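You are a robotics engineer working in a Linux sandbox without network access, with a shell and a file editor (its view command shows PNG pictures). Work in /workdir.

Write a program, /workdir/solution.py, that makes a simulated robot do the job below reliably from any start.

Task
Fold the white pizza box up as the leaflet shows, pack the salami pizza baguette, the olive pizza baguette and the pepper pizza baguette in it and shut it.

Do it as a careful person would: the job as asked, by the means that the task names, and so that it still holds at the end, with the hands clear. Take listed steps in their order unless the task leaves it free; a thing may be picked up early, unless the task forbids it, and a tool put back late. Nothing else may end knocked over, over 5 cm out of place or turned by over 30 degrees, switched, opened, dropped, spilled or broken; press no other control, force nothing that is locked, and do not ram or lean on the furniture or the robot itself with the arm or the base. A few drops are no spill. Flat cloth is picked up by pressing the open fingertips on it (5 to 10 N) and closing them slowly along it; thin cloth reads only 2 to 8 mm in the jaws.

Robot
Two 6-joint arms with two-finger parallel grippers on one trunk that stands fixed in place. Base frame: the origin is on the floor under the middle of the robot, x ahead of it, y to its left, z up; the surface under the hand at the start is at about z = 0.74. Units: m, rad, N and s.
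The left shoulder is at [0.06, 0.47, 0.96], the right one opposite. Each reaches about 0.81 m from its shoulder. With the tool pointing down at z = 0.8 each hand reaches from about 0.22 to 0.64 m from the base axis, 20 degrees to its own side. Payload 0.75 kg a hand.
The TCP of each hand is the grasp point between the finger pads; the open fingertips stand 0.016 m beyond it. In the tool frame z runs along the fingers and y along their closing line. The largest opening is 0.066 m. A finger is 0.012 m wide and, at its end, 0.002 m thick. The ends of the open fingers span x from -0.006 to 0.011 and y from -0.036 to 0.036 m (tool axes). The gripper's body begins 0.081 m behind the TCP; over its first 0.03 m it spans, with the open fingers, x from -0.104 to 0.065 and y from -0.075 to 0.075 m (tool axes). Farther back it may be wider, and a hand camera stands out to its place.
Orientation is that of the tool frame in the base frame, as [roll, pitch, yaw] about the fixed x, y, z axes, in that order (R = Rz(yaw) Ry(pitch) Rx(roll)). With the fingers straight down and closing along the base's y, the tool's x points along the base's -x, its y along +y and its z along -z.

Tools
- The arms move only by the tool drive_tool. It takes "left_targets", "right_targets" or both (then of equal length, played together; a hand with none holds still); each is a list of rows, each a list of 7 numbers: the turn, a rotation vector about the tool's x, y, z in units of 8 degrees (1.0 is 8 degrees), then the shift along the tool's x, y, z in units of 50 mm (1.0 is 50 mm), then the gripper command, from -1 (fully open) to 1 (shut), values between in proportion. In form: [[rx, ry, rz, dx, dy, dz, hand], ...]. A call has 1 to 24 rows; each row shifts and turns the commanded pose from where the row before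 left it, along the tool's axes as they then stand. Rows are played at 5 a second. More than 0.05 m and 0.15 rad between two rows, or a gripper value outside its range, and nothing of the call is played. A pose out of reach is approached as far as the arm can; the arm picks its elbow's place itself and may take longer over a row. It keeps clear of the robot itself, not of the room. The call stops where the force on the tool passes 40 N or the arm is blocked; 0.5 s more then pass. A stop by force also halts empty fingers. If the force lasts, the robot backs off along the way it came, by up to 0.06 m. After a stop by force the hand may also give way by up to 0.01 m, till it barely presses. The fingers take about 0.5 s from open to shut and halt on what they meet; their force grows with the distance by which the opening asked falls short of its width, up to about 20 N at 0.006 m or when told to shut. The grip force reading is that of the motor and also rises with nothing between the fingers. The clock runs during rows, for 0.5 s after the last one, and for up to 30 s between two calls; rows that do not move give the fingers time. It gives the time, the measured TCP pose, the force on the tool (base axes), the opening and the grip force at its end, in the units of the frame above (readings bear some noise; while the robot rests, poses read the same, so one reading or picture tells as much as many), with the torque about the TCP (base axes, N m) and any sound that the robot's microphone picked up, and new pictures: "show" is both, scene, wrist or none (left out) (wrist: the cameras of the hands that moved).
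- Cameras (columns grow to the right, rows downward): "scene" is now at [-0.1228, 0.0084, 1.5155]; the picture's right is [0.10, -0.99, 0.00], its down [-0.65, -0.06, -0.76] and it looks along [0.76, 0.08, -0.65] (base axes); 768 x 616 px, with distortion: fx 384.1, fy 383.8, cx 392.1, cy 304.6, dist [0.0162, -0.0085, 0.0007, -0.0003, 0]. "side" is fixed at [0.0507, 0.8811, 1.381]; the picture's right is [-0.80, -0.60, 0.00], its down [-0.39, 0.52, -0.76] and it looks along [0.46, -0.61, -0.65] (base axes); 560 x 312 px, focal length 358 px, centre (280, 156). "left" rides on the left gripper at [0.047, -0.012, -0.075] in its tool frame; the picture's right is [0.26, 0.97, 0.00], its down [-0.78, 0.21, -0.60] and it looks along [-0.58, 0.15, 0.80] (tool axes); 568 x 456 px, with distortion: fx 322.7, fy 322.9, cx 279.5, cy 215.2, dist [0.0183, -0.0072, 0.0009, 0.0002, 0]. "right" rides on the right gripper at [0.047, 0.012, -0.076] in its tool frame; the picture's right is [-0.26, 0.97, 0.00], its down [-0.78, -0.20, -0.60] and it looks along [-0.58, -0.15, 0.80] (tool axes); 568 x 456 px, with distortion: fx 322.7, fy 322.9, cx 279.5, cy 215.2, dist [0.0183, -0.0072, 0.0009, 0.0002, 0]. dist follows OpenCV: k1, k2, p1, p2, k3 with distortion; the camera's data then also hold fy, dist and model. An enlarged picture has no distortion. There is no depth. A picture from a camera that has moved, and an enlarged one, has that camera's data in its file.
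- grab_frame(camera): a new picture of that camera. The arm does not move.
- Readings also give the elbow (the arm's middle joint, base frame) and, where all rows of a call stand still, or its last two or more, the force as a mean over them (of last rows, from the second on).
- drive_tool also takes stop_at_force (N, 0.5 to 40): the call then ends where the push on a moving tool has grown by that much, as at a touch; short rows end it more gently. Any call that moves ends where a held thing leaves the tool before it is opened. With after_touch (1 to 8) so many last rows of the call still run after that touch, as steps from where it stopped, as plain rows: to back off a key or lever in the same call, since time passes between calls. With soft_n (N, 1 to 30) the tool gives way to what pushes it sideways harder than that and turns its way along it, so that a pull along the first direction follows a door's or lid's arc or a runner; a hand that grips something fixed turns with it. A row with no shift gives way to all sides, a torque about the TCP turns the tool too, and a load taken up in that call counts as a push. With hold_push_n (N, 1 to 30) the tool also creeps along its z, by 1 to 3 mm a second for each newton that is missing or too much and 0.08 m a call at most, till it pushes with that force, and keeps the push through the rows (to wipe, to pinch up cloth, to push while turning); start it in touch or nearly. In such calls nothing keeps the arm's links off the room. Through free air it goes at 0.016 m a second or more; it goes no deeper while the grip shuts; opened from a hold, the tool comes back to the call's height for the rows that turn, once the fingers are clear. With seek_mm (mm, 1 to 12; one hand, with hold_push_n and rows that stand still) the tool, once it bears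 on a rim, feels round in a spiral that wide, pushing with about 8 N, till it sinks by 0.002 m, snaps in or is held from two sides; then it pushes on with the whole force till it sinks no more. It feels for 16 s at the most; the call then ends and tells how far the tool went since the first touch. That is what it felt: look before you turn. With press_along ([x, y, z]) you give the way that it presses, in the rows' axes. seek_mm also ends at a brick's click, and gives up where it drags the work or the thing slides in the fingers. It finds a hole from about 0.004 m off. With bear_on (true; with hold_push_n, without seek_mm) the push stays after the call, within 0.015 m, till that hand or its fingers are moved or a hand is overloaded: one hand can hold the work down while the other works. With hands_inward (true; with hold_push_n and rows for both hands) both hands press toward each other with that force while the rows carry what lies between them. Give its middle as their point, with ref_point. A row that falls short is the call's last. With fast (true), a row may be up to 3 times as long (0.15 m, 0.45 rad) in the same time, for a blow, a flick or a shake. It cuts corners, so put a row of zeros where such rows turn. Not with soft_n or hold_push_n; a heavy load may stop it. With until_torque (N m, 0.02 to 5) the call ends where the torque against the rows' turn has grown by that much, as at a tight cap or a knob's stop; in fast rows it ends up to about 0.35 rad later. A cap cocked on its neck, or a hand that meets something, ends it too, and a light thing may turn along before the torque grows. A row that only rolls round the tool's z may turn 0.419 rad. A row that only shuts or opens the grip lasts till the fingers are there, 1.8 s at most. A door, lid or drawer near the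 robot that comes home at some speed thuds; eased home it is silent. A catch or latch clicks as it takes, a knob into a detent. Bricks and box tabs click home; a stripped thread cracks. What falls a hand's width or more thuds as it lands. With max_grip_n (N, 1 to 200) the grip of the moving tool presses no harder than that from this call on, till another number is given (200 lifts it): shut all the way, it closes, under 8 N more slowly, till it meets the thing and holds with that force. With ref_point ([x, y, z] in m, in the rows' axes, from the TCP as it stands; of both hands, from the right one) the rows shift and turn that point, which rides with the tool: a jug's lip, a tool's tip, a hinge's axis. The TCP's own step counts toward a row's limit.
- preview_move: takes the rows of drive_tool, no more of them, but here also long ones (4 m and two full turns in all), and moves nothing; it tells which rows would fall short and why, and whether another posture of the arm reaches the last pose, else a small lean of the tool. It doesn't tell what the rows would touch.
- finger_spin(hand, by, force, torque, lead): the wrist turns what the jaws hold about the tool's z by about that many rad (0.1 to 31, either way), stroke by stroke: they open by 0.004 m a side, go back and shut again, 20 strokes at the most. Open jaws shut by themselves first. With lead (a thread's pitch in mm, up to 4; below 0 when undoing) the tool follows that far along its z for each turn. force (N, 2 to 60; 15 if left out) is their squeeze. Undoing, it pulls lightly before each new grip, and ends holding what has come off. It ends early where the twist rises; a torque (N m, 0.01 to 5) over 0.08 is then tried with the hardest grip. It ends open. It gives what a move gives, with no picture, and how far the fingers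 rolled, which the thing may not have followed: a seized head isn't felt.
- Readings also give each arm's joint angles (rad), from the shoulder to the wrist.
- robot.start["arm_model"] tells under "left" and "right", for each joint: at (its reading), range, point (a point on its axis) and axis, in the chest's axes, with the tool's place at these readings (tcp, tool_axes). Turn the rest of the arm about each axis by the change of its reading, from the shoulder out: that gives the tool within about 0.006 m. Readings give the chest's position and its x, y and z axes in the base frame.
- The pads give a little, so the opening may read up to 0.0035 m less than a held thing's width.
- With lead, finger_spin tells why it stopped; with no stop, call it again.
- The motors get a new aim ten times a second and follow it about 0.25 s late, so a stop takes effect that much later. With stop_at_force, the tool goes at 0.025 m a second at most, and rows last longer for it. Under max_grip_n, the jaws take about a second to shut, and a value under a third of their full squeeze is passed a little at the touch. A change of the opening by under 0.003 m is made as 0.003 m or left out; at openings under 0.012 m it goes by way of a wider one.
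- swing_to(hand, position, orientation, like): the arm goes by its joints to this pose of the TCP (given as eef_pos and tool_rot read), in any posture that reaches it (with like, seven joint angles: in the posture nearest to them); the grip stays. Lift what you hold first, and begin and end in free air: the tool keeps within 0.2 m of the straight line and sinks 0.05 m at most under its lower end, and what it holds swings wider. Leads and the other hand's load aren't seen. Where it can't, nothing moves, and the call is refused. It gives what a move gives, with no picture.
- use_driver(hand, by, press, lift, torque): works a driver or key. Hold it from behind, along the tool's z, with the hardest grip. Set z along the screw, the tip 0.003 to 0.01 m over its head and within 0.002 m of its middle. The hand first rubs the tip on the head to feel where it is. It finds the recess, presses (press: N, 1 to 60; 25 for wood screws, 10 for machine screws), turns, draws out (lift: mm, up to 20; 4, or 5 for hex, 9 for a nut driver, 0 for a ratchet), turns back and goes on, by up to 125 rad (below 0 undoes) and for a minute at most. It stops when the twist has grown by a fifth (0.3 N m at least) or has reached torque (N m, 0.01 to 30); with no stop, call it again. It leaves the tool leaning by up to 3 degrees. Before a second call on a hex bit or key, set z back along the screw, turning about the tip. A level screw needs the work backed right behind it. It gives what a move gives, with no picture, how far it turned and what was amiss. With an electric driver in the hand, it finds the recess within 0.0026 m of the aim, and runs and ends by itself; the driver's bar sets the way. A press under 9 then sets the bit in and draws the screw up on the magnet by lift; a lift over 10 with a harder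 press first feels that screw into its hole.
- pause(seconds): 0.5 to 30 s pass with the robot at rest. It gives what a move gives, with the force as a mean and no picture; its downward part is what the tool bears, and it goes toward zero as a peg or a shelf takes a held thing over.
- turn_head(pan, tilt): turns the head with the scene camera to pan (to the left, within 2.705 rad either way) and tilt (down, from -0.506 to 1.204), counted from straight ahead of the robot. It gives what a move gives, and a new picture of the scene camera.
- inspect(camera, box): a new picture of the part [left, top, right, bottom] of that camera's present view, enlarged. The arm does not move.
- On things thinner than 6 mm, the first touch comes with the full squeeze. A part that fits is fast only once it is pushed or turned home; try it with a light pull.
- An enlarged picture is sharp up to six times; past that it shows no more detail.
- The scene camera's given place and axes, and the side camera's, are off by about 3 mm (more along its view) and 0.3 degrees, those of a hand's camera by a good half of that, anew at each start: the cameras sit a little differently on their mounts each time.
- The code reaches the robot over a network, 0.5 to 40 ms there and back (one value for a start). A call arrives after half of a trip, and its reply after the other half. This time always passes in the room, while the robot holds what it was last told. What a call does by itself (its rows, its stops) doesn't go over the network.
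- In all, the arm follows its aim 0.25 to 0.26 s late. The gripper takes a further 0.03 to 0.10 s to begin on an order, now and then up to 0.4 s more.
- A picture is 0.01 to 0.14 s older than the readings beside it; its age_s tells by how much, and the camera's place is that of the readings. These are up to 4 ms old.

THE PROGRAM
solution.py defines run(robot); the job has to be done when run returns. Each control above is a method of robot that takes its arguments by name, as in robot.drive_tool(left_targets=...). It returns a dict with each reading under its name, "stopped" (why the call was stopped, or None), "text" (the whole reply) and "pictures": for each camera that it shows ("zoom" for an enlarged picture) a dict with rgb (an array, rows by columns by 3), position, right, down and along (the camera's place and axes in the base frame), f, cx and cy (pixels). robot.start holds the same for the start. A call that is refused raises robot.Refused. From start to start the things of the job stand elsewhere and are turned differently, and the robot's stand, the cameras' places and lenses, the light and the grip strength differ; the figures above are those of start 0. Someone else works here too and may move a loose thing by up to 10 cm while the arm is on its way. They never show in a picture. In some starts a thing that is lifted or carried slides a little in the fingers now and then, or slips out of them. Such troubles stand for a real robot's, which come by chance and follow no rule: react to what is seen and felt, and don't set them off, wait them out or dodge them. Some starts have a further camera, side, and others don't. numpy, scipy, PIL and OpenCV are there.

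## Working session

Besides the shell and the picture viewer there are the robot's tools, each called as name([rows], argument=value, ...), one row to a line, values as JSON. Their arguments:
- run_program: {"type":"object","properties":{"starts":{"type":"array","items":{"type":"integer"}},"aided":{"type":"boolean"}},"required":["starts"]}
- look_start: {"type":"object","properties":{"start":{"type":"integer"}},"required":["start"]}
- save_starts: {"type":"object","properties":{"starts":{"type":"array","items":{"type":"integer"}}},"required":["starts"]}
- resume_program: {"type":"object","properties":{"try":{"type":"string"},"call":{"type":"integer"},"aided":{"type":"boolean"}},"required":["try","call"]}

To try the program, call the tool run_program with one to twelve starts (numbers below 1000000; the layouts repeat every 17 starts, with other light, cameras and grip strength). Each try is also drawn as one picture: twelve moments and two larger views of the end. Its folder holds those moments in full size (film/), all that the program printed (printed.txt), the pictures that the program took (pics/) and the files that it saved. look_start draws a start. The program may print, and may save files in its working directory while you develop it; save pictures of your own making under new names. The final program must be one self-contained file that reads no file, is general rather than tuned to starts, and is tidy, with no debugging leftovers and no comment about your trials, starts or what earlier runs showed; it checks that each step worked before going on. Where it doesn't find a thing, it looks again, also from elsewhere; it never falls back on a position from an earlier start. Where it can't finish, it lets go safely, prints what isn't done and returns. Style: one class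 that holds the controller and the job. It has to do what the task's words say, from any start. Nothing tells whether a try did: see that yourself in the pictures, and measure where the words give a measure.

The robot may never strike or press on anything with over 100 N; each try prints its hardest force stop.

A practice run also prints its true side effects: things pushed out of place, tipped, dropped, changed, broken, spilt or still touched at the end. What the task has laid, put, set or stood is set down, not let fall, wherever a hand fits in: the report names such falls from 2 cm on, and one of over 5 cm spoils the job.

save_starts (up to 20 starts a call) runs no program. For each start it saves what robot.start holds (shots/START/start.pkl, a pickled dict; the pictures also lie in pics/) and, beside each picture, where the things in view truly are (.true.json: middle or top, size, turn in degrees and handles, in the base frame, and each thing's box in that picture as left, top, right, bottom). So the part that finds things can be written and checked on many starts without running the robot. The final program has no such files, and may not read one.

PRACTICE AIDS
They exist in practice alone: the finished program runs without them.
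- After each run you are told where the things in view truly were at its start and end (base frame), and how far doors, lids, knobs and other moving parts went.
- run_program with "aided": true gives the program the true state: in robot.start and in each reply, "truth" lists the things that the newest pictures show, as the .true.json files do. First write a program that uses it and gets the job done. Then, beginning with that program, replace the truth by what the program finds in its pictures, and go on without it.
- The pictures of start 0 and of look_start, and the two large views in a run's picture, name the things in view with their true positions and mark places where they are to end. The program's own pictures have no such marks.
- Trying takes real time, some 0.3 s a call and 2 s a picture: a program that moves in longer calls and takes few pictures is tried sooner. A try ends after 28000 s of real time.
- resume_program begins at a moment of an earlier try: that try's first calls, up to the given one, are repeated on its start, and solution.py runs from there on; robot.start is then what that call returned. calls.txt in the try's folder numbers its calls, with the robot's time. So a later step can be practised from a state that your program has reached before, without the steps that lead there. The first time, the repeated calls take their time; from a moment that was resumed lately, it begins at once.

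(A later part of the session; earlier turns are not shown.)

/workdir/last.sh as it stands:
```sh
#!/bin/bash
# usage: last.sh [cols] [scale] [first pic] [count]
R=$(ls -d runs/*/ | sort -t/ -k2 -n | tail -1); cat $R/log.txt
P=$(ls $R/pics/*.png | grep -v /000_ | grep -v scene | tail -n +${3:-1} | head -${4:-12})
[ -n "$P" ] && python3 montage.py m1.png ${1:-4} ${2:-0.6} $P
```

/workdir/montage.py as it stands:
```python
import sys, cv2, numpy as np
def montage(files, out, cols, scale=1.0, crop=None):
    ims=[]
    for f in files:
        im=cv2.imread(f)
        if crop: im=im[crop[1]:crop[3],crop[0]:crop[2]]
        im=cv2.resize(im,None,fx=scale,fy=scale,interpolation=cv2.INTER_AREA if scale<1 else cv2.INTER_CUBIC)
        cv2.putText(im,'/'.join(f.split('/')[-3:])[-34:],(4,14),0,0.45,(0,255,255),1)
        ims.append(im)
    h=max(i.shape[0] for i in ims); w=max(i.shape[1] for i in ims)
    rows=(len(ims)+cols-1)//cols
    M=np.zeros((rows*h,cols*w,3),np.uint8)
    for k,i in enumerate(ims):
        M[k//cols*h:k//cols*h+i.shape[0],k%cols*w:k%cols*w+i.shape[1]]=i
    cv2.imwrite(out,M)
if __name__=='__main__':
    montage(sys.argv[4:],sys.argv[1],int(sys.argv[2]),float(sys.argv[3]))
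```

run_program(starts=[2], aided=true)

```text
start 2: the program ran to its end; ended at 64 s after 40 calls; force stops 0; side effects: pizza carton left side is still touched; picture: runs/028_start2/film.png
truly, at the start (base frame, m): white pizza box middle [0.461, 0.281, 0.741], turned -3.0 degrees; salami pizza baguette middle [0.536, -0.107, 0.754], turned 87.0 degrees; white pizza box inside top [0.461, 0.283, 0.743], turned -3.0 degrees; olive pizza baguette middle [0.456, -0.097, 0.754], turned 85.0 degrees; pepper pizza baguette middle [0.377, -0.086, 0.754], turned 83.0 degrees; white pizza box left side middle [0.33, 0.287, 0.741], turned to 0.0 degrees (shut 90.0, open 0.0); white pizza box front wall middle [0.455, 0.15, 0.741], turned to -0.0 degrees (shut 90.0, open 0.0); white pizza box left front ear middle [0.324, 0.155, 0.741], turned to -0.0 degrees (shut 90.0, open 0.0); white pizza box wall top middle [0.454, 0.122, 0.741], turned to -0.0 degrees (shut 90.0, open 0.0); white pizza box left back ear middle [0.336, 0.418, 0.741], turned to 0.0 degrees (shut 90.0, open 0.0); white pizza box back wall middle [0.467, 0.412, 0.741], turned to 0.0 degrees (shut 90.0, open 0.0); baking tray middle [0.456, -0.097, 0.746], turned 85.0 degrees; white pizza box inner wall middle [0.453, 0.095, 0.741], turned to 0.0 degrees (shut 90.0, open 0.0); white pizza box right side middle [0.592, 0.275, 0.741], turned to 0.0 degrees (shut 90.0, open 0.0); white pizza box right front ear middle [0.586, 0.143, 0.741], turned to -0.0 degrees (shut 90.0, open 0.0); white pizza box right back ear middle [0.598, 0.406, 0.741], turned to 0.0 degrees (shut 90.0, open 0.0)
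truly, at the end (base frame, m): white pizza box middle [0.406, 0.285, 0.744], turned -3.0 degrees; salami pizza baguette middle [0.536, -0.107, 0.754], turned 87.0 degrees; white pizza box inside top [0.406, 0.287, 0.745], turned -3.0 degrees; olive pizza baguette middle [0.456, -0.097, 0.754], turned 85.0 degrees; pepper pizza baguette middle [0.377, -0.086, 0.754], turned 83.0 degrees; white pizza box left back ear middle [0.306, 0.422, 0.768], turned to 0.2 degrees (shut 90.0, open 0.0); white pizza box left side middle [0.298, 0.292, 0.769], turned to 86.5 degrees (shut 90.0, open 0.0); white pizza box back wall middle [0.413, 0.416, 0.743], turned to 0.6 degrees (shut 90.0, open 0.0); white pizza box left lid wing middle [0.3, 0.552, 0.744], turned to 0.1 degrees (shut 90.0, open 0.0); white pizza box left front ear middle [0.291, 0.159, 0.771], turned to -0.0 degrees (shut 90.0, open 0.0); white pizza box lid middle [0.421, 0.542, 0.743], turned to -0.0 degrees (shut 90.0, open 0.0); white pizza box front wall middle [0.398, 0.154, 0.745], turned to 0.1 degrees (shut 90.0, open 0.0); white pizza box right back ear middle [0.544, 0.408, 0.742], turned to 0.6 degrees (shut 90.0, open 0.0); white pizza box right side middle [0.537, 0.278, 0.743], turned to 1.3 degrees (shut 90.0, open 0.0); white pizza box wall top middle [0.397, 0.126, 0.745], turned to -0.0 degrees (shut 90.0, open 0.0); white pizza box inner wall middle [0.395, 0.099, 0.746], turned to -0.0 degrees (shut 90.0, open 0.0)
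truly, parts that move: white pizza box left side turns from 90 (shut) to 0 (open) degrees: 0 at the start, 0 to 86.5 on the way, 86.5 at the end; white pizza box front wall turns from 90 (shut) to 0 (open) degrees: -0 at the start, -0 to 0.1 on the way, 0.1 at the end; white pizza box left front ear turns from 90 (shut) to 0 (open) degrees: -0 at the start, -0 to -0 on the way, -0 at the end; white pizza box wall top turns from 90 (shut) to 0 (open) degrees: -0 at the start, -0 to -0 on the way, -0 at the end; white pizza box left back ear turns from 90 (shut) to 0 (open) degrees: 0 at the start, 0 to 0.2 on the way, 0.2 at the end; white pizza box back wall turns from 90 (shut) to 0 (open) degrees: 0 at the start, -1.8 to 0.6 on the way, 0.6 at the end; white pizza box inner wall turns from 90 (shut) to 0 (open) degrees: 0 at the start, 0 to 0 on the way, -0 at the end; white pizza box right side turns from 90 (shut) to 0 (open) degrees: 0 at the start, 0 to 1.6 on the way, 1.3 at the end
```

```bash
cd /workdir && ./last.sh 2 0.8 2 | cut -c1-250 | tail -n +7
```

```text
pinched | t 47 y- [-117.5   73.7   28.1] y+ [-114.3   73.7   29.2] w 3.4 gf 23.6 e [-1.4 -1.3  0.8] F [-1.5 -0.2 -2.4] | box 5 0 2 y-4 t0 LS 61
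stand | t 52 y- [-41.9  78.5 291.5] y+ [-40.2  78.6 290.6] w 2.0 gf 23.1 e [-0.7  3.5 -2. ] F [-13.1   1.9  -5.6] | box -42 9 156 y6 t86 LS 31 RS 2 BW -2 LID -1
[ 15.1  23.2  64.9   5.  119.1 -74.1]
push | t 53 y- [-40.8  79.9 288.7] y+ [-39.1  79.9 287.8] w 2.0 gf 22.9 e [0.4 4.9 0.2] F [ 7.9 -1.  13.3] | box -42 9 155 y-2 t85 LS 33 RS 2 BW -2 LID -1
push | t 54 y- [-47.2  79.6 288.4] y+ [-45.3  79.7 287.5] w 2.1 gf 23.0 e [-0.9  4.7  4.9] F [11.6 -1.5  8.8] | box -46 9 154 y-2 t84 LS 34 RS 2 BW -2 LID -1
push | t 55 y- [-53.6  79.7 287.8] y+ [-51.8  79.8 286.9] w 2.0 gf 22.9 e [-2.3  4.7  9.4] F [ 9.9 -2.4 13.2] | box -50 8 154 y-2 t83 LS 34 RS 2 BW -2 LID -1
push | t 55 y- [-59.9  79.6 286.6] y+ [-58.   79.6 285.7] w 2.1 gf 22.8 e [-3.6  4.6 13.1] F [ 8.5 -2.6 16.4] | box -53 8 153 y-2 t81 LS 36 RS 2 BW -2 LID -1
push | t 56 y- [-65.6  79.6 284.5] y+ [-63.4  79.7 283.5] w 2.5 gf 22.8 e [-4.1  4.6 16. ] F [ 6.5 -1.9 20.5] | box -58 8 153 y-2 t80 LS 40 RS 2 BW -2 LID -1
push | t 57 y- [-68.1  79.6 280.3] y+ [-64.   79.7 278.3] w 4.6 gf 22.5 e [-5.6  4.7 16.4] F [-1.2 -0.1 29.2] | box -61 8 152 y-2 t78 LS 51 RS 2 BW -2 LID -1
push | t 58 y- [-69.5  79.7 277. ] y+ [-63.3  79.8 274. ] w 6.9 gf 22.4 e [-6.   4.7 17.5] F [-1.6  0.4 28.9] | box -64 8 151 y-2 t77 LS 59 RS 2 BW -2 LID -1
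back | t 58 y- [-65.1  79.1 286.3] y+ [-63.2  79.2 285.4] w 2.1 gf 23.3 e [-3.7  4.1  9.8] F [-8.5  2.  -6.1] | box -56 8 153 y-2 t80 LS 36 RS 2 BW -1 LID -1
half | t 61 y- [-153.3   80.4  197.2] y+ [-151.1   80.4  196.7] w 2.2 gf 23.0 e [1.  5.4 2.5] F [ 7.9 -2.7  2.2] | box -75 10 100 y-3 t40 LS 62 RS 2 BW -1 LID -1
down | t 64 y- [-157.    76.8   33.3] y+ [-154.8   76.8   33.3] w 2.2 gf 22.8 e [-0.9  1.8  1.8] F [ 1.5 -0.6  4.6] | box -45 6 4 y-3 t1 LS 86 RS 1 RB 1 BW 1
```

View /workdir/m1.png

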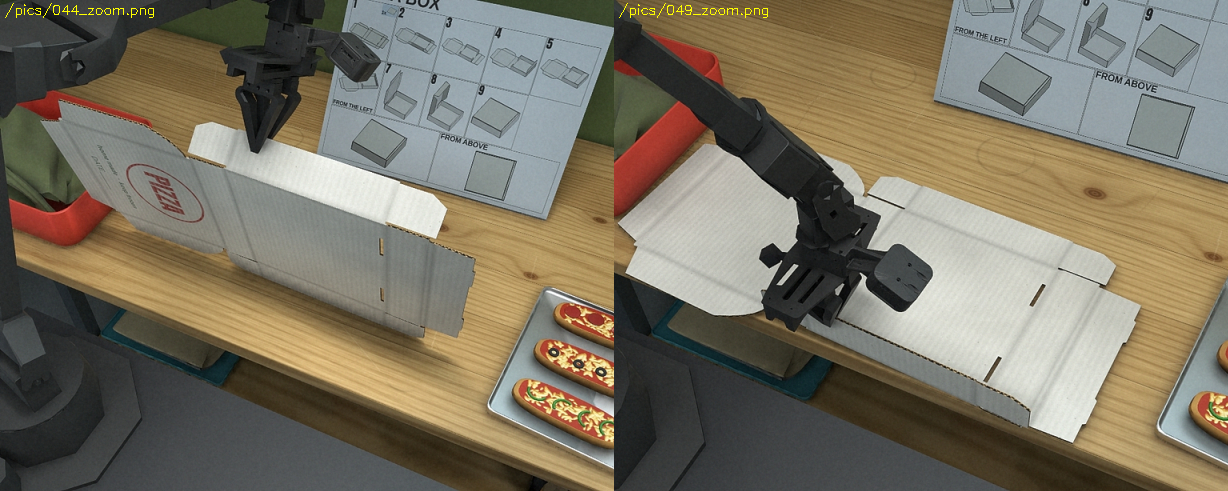

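```bash
cd /workdir; ls
```

```text
__pycache__
boxm.py
cal1.py
core.py
dev.py
exp_near.py
geo0.py
id1.py
id2.py
id3.py
id4.py
id5.py
id6.py
id7.py
kin.py
last.sh
lay.py
m1.png
m2.png
montage.py
ortho.py
pics
runs
shots
solution.py
start0
```

```bash
cd /workdir; cat core.py; cat solution.py; cat last.sh
```

```text
import numpy as np, cv2, kin
from scipy.spatial.transform import Rotation as Rot
from boxm import *
np.set_printoptions(precision=1,suppress=True,linewidth=170)
DOWN=np.diag([-1.,1,-1])
def Rz(a): return Rot.from_euler('z',a,degrees=True).as_matrix()
def Ry(a): return Rot.from_euler('y',a,degrees=True).as_matrix()
def Rx(a): return Rot.from_euler('x',a,degrees=True).as_matrix()
def sind(a): return np.sin(np.radians(a))
def cosd(a): return np.cos(np.radians(a))
def V(*a): return np.array(a,float)
def grip(w): return float(np.clip(1-2*w/0.066,-1,1))
def rotvec(R): return Rot.from_matrix(R).as_rotvec()
def rotmat(w): return Rot.from_rotvec(w).as_matrix()
LO=V(-3.0,-1.75,0.2,-3.0,0.05,-3.0);HI=V(3.0,1.21,3.0,3.0,2.17,3.0)
def lagmodel(q,way):
    d=kin.L1*np.sin(q[1]+kin.A1)+kin.L2*np.sin(q[1]+q[2])-0.42
    return np.radians(V(0,-0.42-3.6*d,0.15+1.9*d,0,-0.15-1.3*d,0)+way*V(0.15,0.95+2.1*d,0.45,0.25,0.3,0.2))
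SHORT={'left side':'LS','right side':'RS','left front ear':'LF','right front ear':'RF','left back ear':'LB','right back ear':'RB','front wall':'FW','wall top':'WT','inner wall':'IW','back wall':'BW','lid':'LID','left lid wing':'LW','right lid wing':'RW','lid flap':'FL'}
TIP=V(0.002,0,0.016)
def finger(sg,w,back=0.,out=0.): return V(0.002,sg*(w/2+out),0.016-back)
class Abort(Exception): pass
class Arm:
    def __init__(a,job,h):
        a.job=job;a.h=h;a.way=np.zeros(6);a.bias=(np.zeros(3),np.eye(3));a.extra=np.zeros(6);a.lost=False
        a.w=a.width;a.sync()
    def read(a,k): return a.job.now[a.h+'_'+k]
    @property
    def width(a): return a.read('grip_width')
    @property
    def joints(a): return np.delete(a.read('joint angles'),2)
    def reading(a): return np.array(a.read('eef_pos')),Rot.from_euler('xyz',a.read('tool_rot')).as_matrix()
    def sync(a): a.sent=a.reading();a.aim=a.reading();a.q=a.solve(*a.aim,check=False);a.ext=a.q.copy();a.way=np.zeros(6);a.extra=np.zeros(6);a.lead=np.zeros(6);a.lost=False
    def solve(a,p,R,check=True):
        q=kin.ik(a.h,p,R)
        if check and (q is None or (q<LO).any() or (q>HI).any()): raise Abort('out of reach %s %s %s'%(a.h,p*1000,q if q is None else np.degrees(q)))
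        return q
    # box frame <-> read frame
    def toread(a,P,Q,pt):
        j=a.job;R=j.B@Q;return j.c+j.B@np.array(P)-R@pt-a.bias[0],a.bias[1].T@R
    def frombox(a,pose,pt=TIP):
        j=a.job;R=a.bias[1]@pose[1];return j.B.T@(pose[0]+a.bias[0]+R@pt-j.c),j.B.T@R
    def at(a,pt=TIP): return a.frombox(a.reading(),pt)
    def aimed(a,pt=TIP): return a.frombox(a.aim,pt)
    def line(a,keys,pt=TIP,step=0.025,astep=5.5):
        """keys: (P,Q,w) in the box frame -> read poses"""
        (p,R),w0=a.aimed(pt),a.w;out=[]
        for P,Q,w in keys:
            P=p if P is None else np.array(P,float);Q=R if Q is None else Q;w=w0 if w is None else w
            v=rotvec(R.T@Q);n=int(max(1,np.ceil(np.linalg.norm(P-p)/step),np.ceil(np.degrees(np.linalg.norm(v))/astep)))
            out+=[(*a.toread(p+(P-p)*k/n,R@rotmat(v*k/n),pt),w0+(w-w0)*k/n) for k in range(1,n+1)]
            p,R,w0=P,Q,w
        return out
    def rows(a,poses,lead=True):
        out=[]
        for p,R,w in poses:
            q=a.solve(p,R);d=q-a.ext
            if lead is True:
                flip=(d*a.way<=0)&(np.abs(d)>np.radians(0.06));a.way=np.where(flip,np.sign(d),a.way);a.ext=np.where(d*a.way>0,q,a.ext)
                a.lead=lagmodel(q,a.way)+a.extra
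            else: a.ext=q
            a.q=q;a.aim=(p,R);a.w=w
            P,Q=kin.fk(a.h,q+a.lead)
            p0,R0=a.sent;v=rotvec(R0.T@Q);n=int(max(1,np.ceil(np.linalg.norm(P-p0)/0.049),np.ceil(np.linalg.norm(v)/0.148)))
            for k in range(n): out.append([float(x) for x in (*(v/n/np.radians(8)),*((R0@rotmat(v*k/n)).T@(P-p0)/n/0.05),grip(w))])
            a.sent=(P,Q)
        return out
    def play(a,poses,lead=True,**kw):
        for p,R,w in poses: a.solve(p,R)
        rows=a.rows(poses,lead);j=a.job
        for i in range(0,len(rows),24):
            k=dict(kw)
            if i+24<len(rows): k.pop('show',None)
            j.take(j.r.drive_tool(**{a.h+'_targets':rows[i:i+24]},**k))
            if j.now['stopped']: a.sync();return False
            if 'out of reach' in j.now['text']: raise Abort('short')
        return True
    def path(a,keys,pt=TIP,step=0.025,astep=5.5,**kw): return a.play(a.line(keys,pt,step,astep),**kw)
    def go(a,P=None,Q=None,w=None,**kw): return a.path([(P,Q,w)],**kw)
    def shift(a,d,w=None,**kw): return a.go(a.aimed()[0]+d,None,w,**kw)
    def err(a):
        p,R=a.reading();return a.job.B.T@(p+R@TIP-a.aim[0]-a.aim[1]@TIP)
    def free(a,P=None,Q=None,w=None,pt=TIP,via=(),tol=0.0015,atol=0.6,tries=3,**kw):
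        if a.lost: a.resync()
        poses=a.line(list(via)+[(P,Q,w)],pt)
        if len(poses)>1:
            (p,R,_),(p1,R1,w1)=poses[-2:];v=rotvec(R.T@R1)
            poses[-1:]=[(p+(p1-p)*k,R@rotmat(v*k),w1) for k in (.6,.88,1)]
        if len(poses)>6: a.extra*=0
        a.play(poses,**kw);es=[]
        for k in range(tries+1):
            ang=np.degrees(np.linalg.norm(rotvec(a.reading()[1].T@a.aim[1])));es.append(np.r_[a.err()*1000,ang])
            if k==tries or np.linalg.norm(a.err())<tol and ang<atol: break
            e=a.q-a.solve(*a.reading(),check=False);e=np.where(np.abs(e)>np.radians(0.07),e,0)
            back=e*a.way<0
            a.extra=np.clip(a.extra+np.where(back,-0.3*np.sign(e)*np.abs(lagmodel(a.q,1)-lagmodel(a.q,0)),0.9*e),-0.025,0.025)
            a.way=np.where(e!=0,np.sign(e),a.way);a.ext=a.q.copy();a.play(a.still(1))
        if a.job.verbose: a.job.log('   free',*es)
    def resync(a):
        j=a.job;p,R=a.reading()
        j.take(j.r.swing_to(hand=a.h,position=[float(x) for x in p],orientation=[float(x) for x in a.read('tool_rot')],like=a.read('joint angles')));a.sync()
    def press(a,pt,depth=0.006,z0=None):
        """lower until the aim lies `depth` under where the tool rests"""
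        for k in range(5):
            e=a.err()[2]
            if k and abs(e-depth)<0.0012: break
            a.shift(V(0,0,-(depth-e)) if k or z0 is None else V(0,0,z0-depth-a.aimed(pt)[0][2]),step=0.004)
    def push(a,poses,force,way=(0,0,-1),**kw):
        u=a.sent[1].T@a.job.B@np.array(way,float)
        a.lost=True
        return a.play(poses,lead='keep',hold_push_n=force,press_along=[float(x) for x in u],**kw)
    def carry(a,x,y,yaw,lift=0.002):
        j=a.job;p,R=a.aim;c=j.c.copy();y0=np.degrees(np.arctan2(j.B[1,0],j.B[0,0]));d=V(x,y,c[2])-c
        n=int(max(2,np.linalg.norm(d)/0.008,abs(yaw-y0)/2))
        a.play([(c+d*k+Rz((yaw-y0)*k)@(p-c),Rz((yaw-y0)*k)@R,a.w) for k in np.linspace(0,1,n+1)[1:]]);j.c=c+d;j.B=Rz(yaw)
    def still(a,n,w=None): return [(*a.aim,a.w if w is None else w)]*n
    def rep(a,tag=''):
        j=a.job;w=a.width
        j.log(tag,'| t %.0f'%j.now['time_s'],'y-',a.at(finger(-1,w))[0]*1000,'y+',a.at(finger(1,w))[0]*1000,'w %.1f'%(w*1000),'gf',a.read('gripper_force'),'e',a.err()*1000,'F',j.B.T@a.read('contact_force'),'|',j.state())
    def calib(a,keep=None):
        import cal1;j=a.job
        pic=j.grab(a.h);m=np.ones(len(cal1.PTS),bool) if keep is None else keep(cal1.PTS)
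        (c1,R1),nin,n,e,sd=cal1.fit(pic,cal1.PTS[m]@j.B.T+j.c,cal1.NRM[m]@j.B.T)
        c0,R0=cam_pose(pic);D=R1@R0.T;p=a.reading()[0];b=c1+D@(p-c0)-p;a.bias=(b*V(1,1,0),D)
        j.log('calib',nin,n,sd[:3]*1000,j.B.T@b*1000,j.B.T@np.degrees(rotvec(D)))
class Core:
    verbose=False
    def __init__(s,robot):
        s.r=robot;s.now=robot.start;s.T={};s.f=open('log.txt','w');s.cam={};s.rec=[];s.take(robot.start)
        s.L=Arm(s,'left');s.R=Arm(s,'right');s.c=V(0,0,.74);s.B=np.eye(3)
    def log(s,*a): print(*a,file=s.f,flush=True)
    def take(s,r):
        if 'left_eef_pos' in r: s.now=r
        for t in r.get('truth') or []: s.T[t['name']]=t
        s.seen=[t['name'] for t in r.get('truth') or []]
        for k,p in (r.get('pictures') or {}).items(): s.cam[k]=p
        if hasattr(s,'R') and 'left_eef_pos' in r: s.rec.append((r['time_s'],[(kin.ik(a.h,*a.sent),a.joints,np.r_[a.read('contact_force'),a.read('torque')],a.way.copy(),a.reading()) for a in (s.L,s.R)]))
        extra=[l for l in r['text'].split('\n') if l and not l.startswith(('left_','right_','time_s','chest','head pan','left joints','right joints','stops so'))]
        if extra and 'left_eef_pos' in r and r is not s.r.start: s.log('   text:',' / '.join(extra)[:260])
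        return r
    def box(s): s.c,s.B=true_box({k:v for k,v in s.T.items() if k in s.seen or k=='white pizza box'})
    def ang(s,n): return s.T['white pizza box '+n]['now']
    def state(s):
        b=s.T['white pizza box'];d=s.B.T@(np.array(b['centre'])-s.c)*1000
        a=' '.join('%s %.0f'%(v,s.ang(k)) for k,v in SHORT.items() if 'white pizza box '+k in s.seen and abs(s.ang(k))>0.5)
        return 'box %.0f %.0f %.0f y%.0f t%.0f %s'%(*d,b['yaw'],b['tilt'],a)
    def zoom(s,P=(0,0,0.03),half=80,cam='scene'):
        u,v=project(s.cam[cam],s.c+s.B@np.array(P));H,W=s.cam[cam]['rgb'].shape[:2]
        u=np.clip(u,half,W-half);v=np.clip(v,half*.8,H-half*.8)
        return s.take(s.r.inspect(camera=cam,box=[int(u-half),int(v-half*.8),int(u+half),int(v+half*.8)]))['pictures']['zoom']
    def head(s,pan,tilt): s.take(s.r.turn_head(pan=pan,tilt=tilt))
    def grab(s,cam): return s.take(s.r.grab_frame(camera=cam))['pictures'][cam]
    def pause(s,t): s.take(s.r.pause(seconds=t))
def main(cls,robot):
    j=cls(robot)
    try: j.run()
    except Abort as e: j.log('ABORT',e);print('ABORT',e)
    import pickle;pickle.dump(j.rec,open('rec.pkl','wb'))
def lean(job,h,P,tilt,spin=0):
    """tool pointing away from the shoulder, in the box frame"""
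    d=job.c+job.B@np.array(P)-kin.SH[h]
    return job.B.T@Rz(np.degrees(np.arctan2(d[1],d[0])))@Ry(-tilt)@DOWN@Rz(spin)
import sys; sys.path.insert(0,'/workdir')
from core import *
Q0=Rz(-90)@DOWN;Q1=Rz(90)@DOWN
H=0.0495
class J(Core):
    def drag(s,dx):
        a=s.L;Q=Q0
        a.free((-0.02,0.1,0.009),Q,0.0,via=[((-0.02,0.1,0.05),Q,0)]);a.push(a.still(5),6);a.push(a.line([(a.aimed()[0]+s.B.T@V(dx,0,0),None,None)],step=0.006),6);a.rep('drag');a.shift(V(0,0,0.04));s.box()
    def edge(s,sg,Y,th): return V(sg*(0.1065+H*cosd(th)),Y,0.0015+H*sind(th))
    def lift(s,a,sg,Y,phi,top):
        Q=Ry(sg*phi)@Q0;w=0.060;A=V(sg*0.101,Y,0.003)
        a.free(A+V(0,0,0.03),Q,w,pt=finger(-sg,w),via=[(A+V(0,0,0.08),Q,w)],tol=0.002)
        a.go(A,Q,w,pt=finger(-sg,w),step=0.006)
        a.push(a.still(4),6)
        a.push([(*a.toread(A,Q,finger(-sg,max(w,0.052))),w) for w in (0.056,0.052,0.048,0.044,0.044,0.044)],6,max_grip_n=8);a.rep('squeezed')
        pt=finger(-sg,a.width)
        a.push(a.line([(a.aimed(pt)[0],Ry(sg*(phi-top))@Q0,None)],pt,astep=4),6);a.rep('rolled')
        a.play(a.line([(a.aimed(pt)[0]+V(0,0,0.01),Ry(sg*(phi-top+15))@Q0,0.066),(a.aimed(pt)[0]+V(0,0,0.06),Q0,0.066)],pt),max_grip_n=200);a.rep('let go');s.box()
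    def scoop(s,a,sg,Y,phi,d,th0):
        Q=Ry(sg*phi)@Q0;w=0.05;pB=finger(sg,w,d);E=s.edge(sg,Y,th0);n=V(sg*cosd(phi),0,-sind(phi))
        a.free(E+n*0.008-Q[:,2]*0.03,Q,w,pt=pB,tol=0.002)
        a.go(E+n*0.008,Q,w,pt=pB,step=0.008);a.rep('beside')
        poses=[]
        for w in list(np.arange(0.044,0.021,-0.006))+list(np.arange(0.022,0.002,-0.003))+[0,0,0]:
            th=max(th0,90-phi-np.degrees(np.arctan2(max(w-0.003,0),d)))
            poses.append((*a.toread(s.edge(sg,Y,th)+n*max(0,w-0.026)/3,Q,finger(sg,max(w,0.003),d)),w if w>0.012 else 0))
        a.play(poses);a.rep('pinched')
    def bend(s,a,sg,Y,th,d,w=None,pitch=0):
        Q=Ry(sg*(90-th))
        a.go((sg*0.1065,Y,0.004),Q@Rx(pitch)@Q0,w,pt=TIP+(Rx(pitch)@Q0).T@V(0,0,d-H),astep=4)
    def run(s):
        s.R.free((0.3,-0.25,0.3),DOWN)
        s.head(0.45,0.9);s.box();a=s.L;b=s.R
        s.drag(-0.036);sg=-1;Y=0.075;d=0.022
        a.free((-0.08,0,0.06),Q0,0.062);a.calib()
        s.lift(a,sg,Y,20,62)
        s.scoop(a,sg,Y,20,d,s.ang('left side'));s.box()
        pt=TIP+V(0,0,H-d);keys=[];xF=-0.03
        for k in np.linspace(0,1,9)[1:]:
            rho=85*k;th=68-36*k;F=0.156+(xF-0.156)*k**1.5
            keys.append(((F-0.2625*cosd(rho),Y,0.004+0.2625*sind(rho)+0.003*k),Ry(rho-90+th)@Q0,None))
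        a.path(keys,pt,step=0.015);a.rep('stand');s.log(np.degrees(a.joints))
        for k in range(7):
            a.shift(V(-0.005 if k in(1,2,3,4) else 0,0,-0.005));a.rep('push')
        s.zoom((0,0.05,0.08),170)
        a.shift(V(0,0,0.018));a.rep('back')
        keys=[]
        for k in np.linspace(1,0,9)[1:]:
            rho=80*k;th=90-50*k;F=0.10+(xF-0.10)*k
            keys.append(((F-0.255*cosd(rho),Y,0.004+0.255*sind(rho)),Ry(rho-90+th)@Q0,None))
        a.path(keys[:4],pt,step=0.015);a.rep('half');a.path(keys[4:],pt,step=0.015);a.rep('down');s.zoom((0,0.05,0.03),130)
def run(robot): main(J,robot)
#!/bin/bash
# usage: last.sh [cols] [scale] [first pic] [count]
R=$(ls -d runs/*/ | sort -t/ -k2 -n | tail -1); cat $R/log.txt
P=$(ls $R/pics/*.png | grep -v /000_ | grep -v scene | tail -n +${3:-1} | head -${4:-12})
[ -n "$P" ] && python3 montage.py m1.png ${1:-4} ${2:-0.6} $P
```

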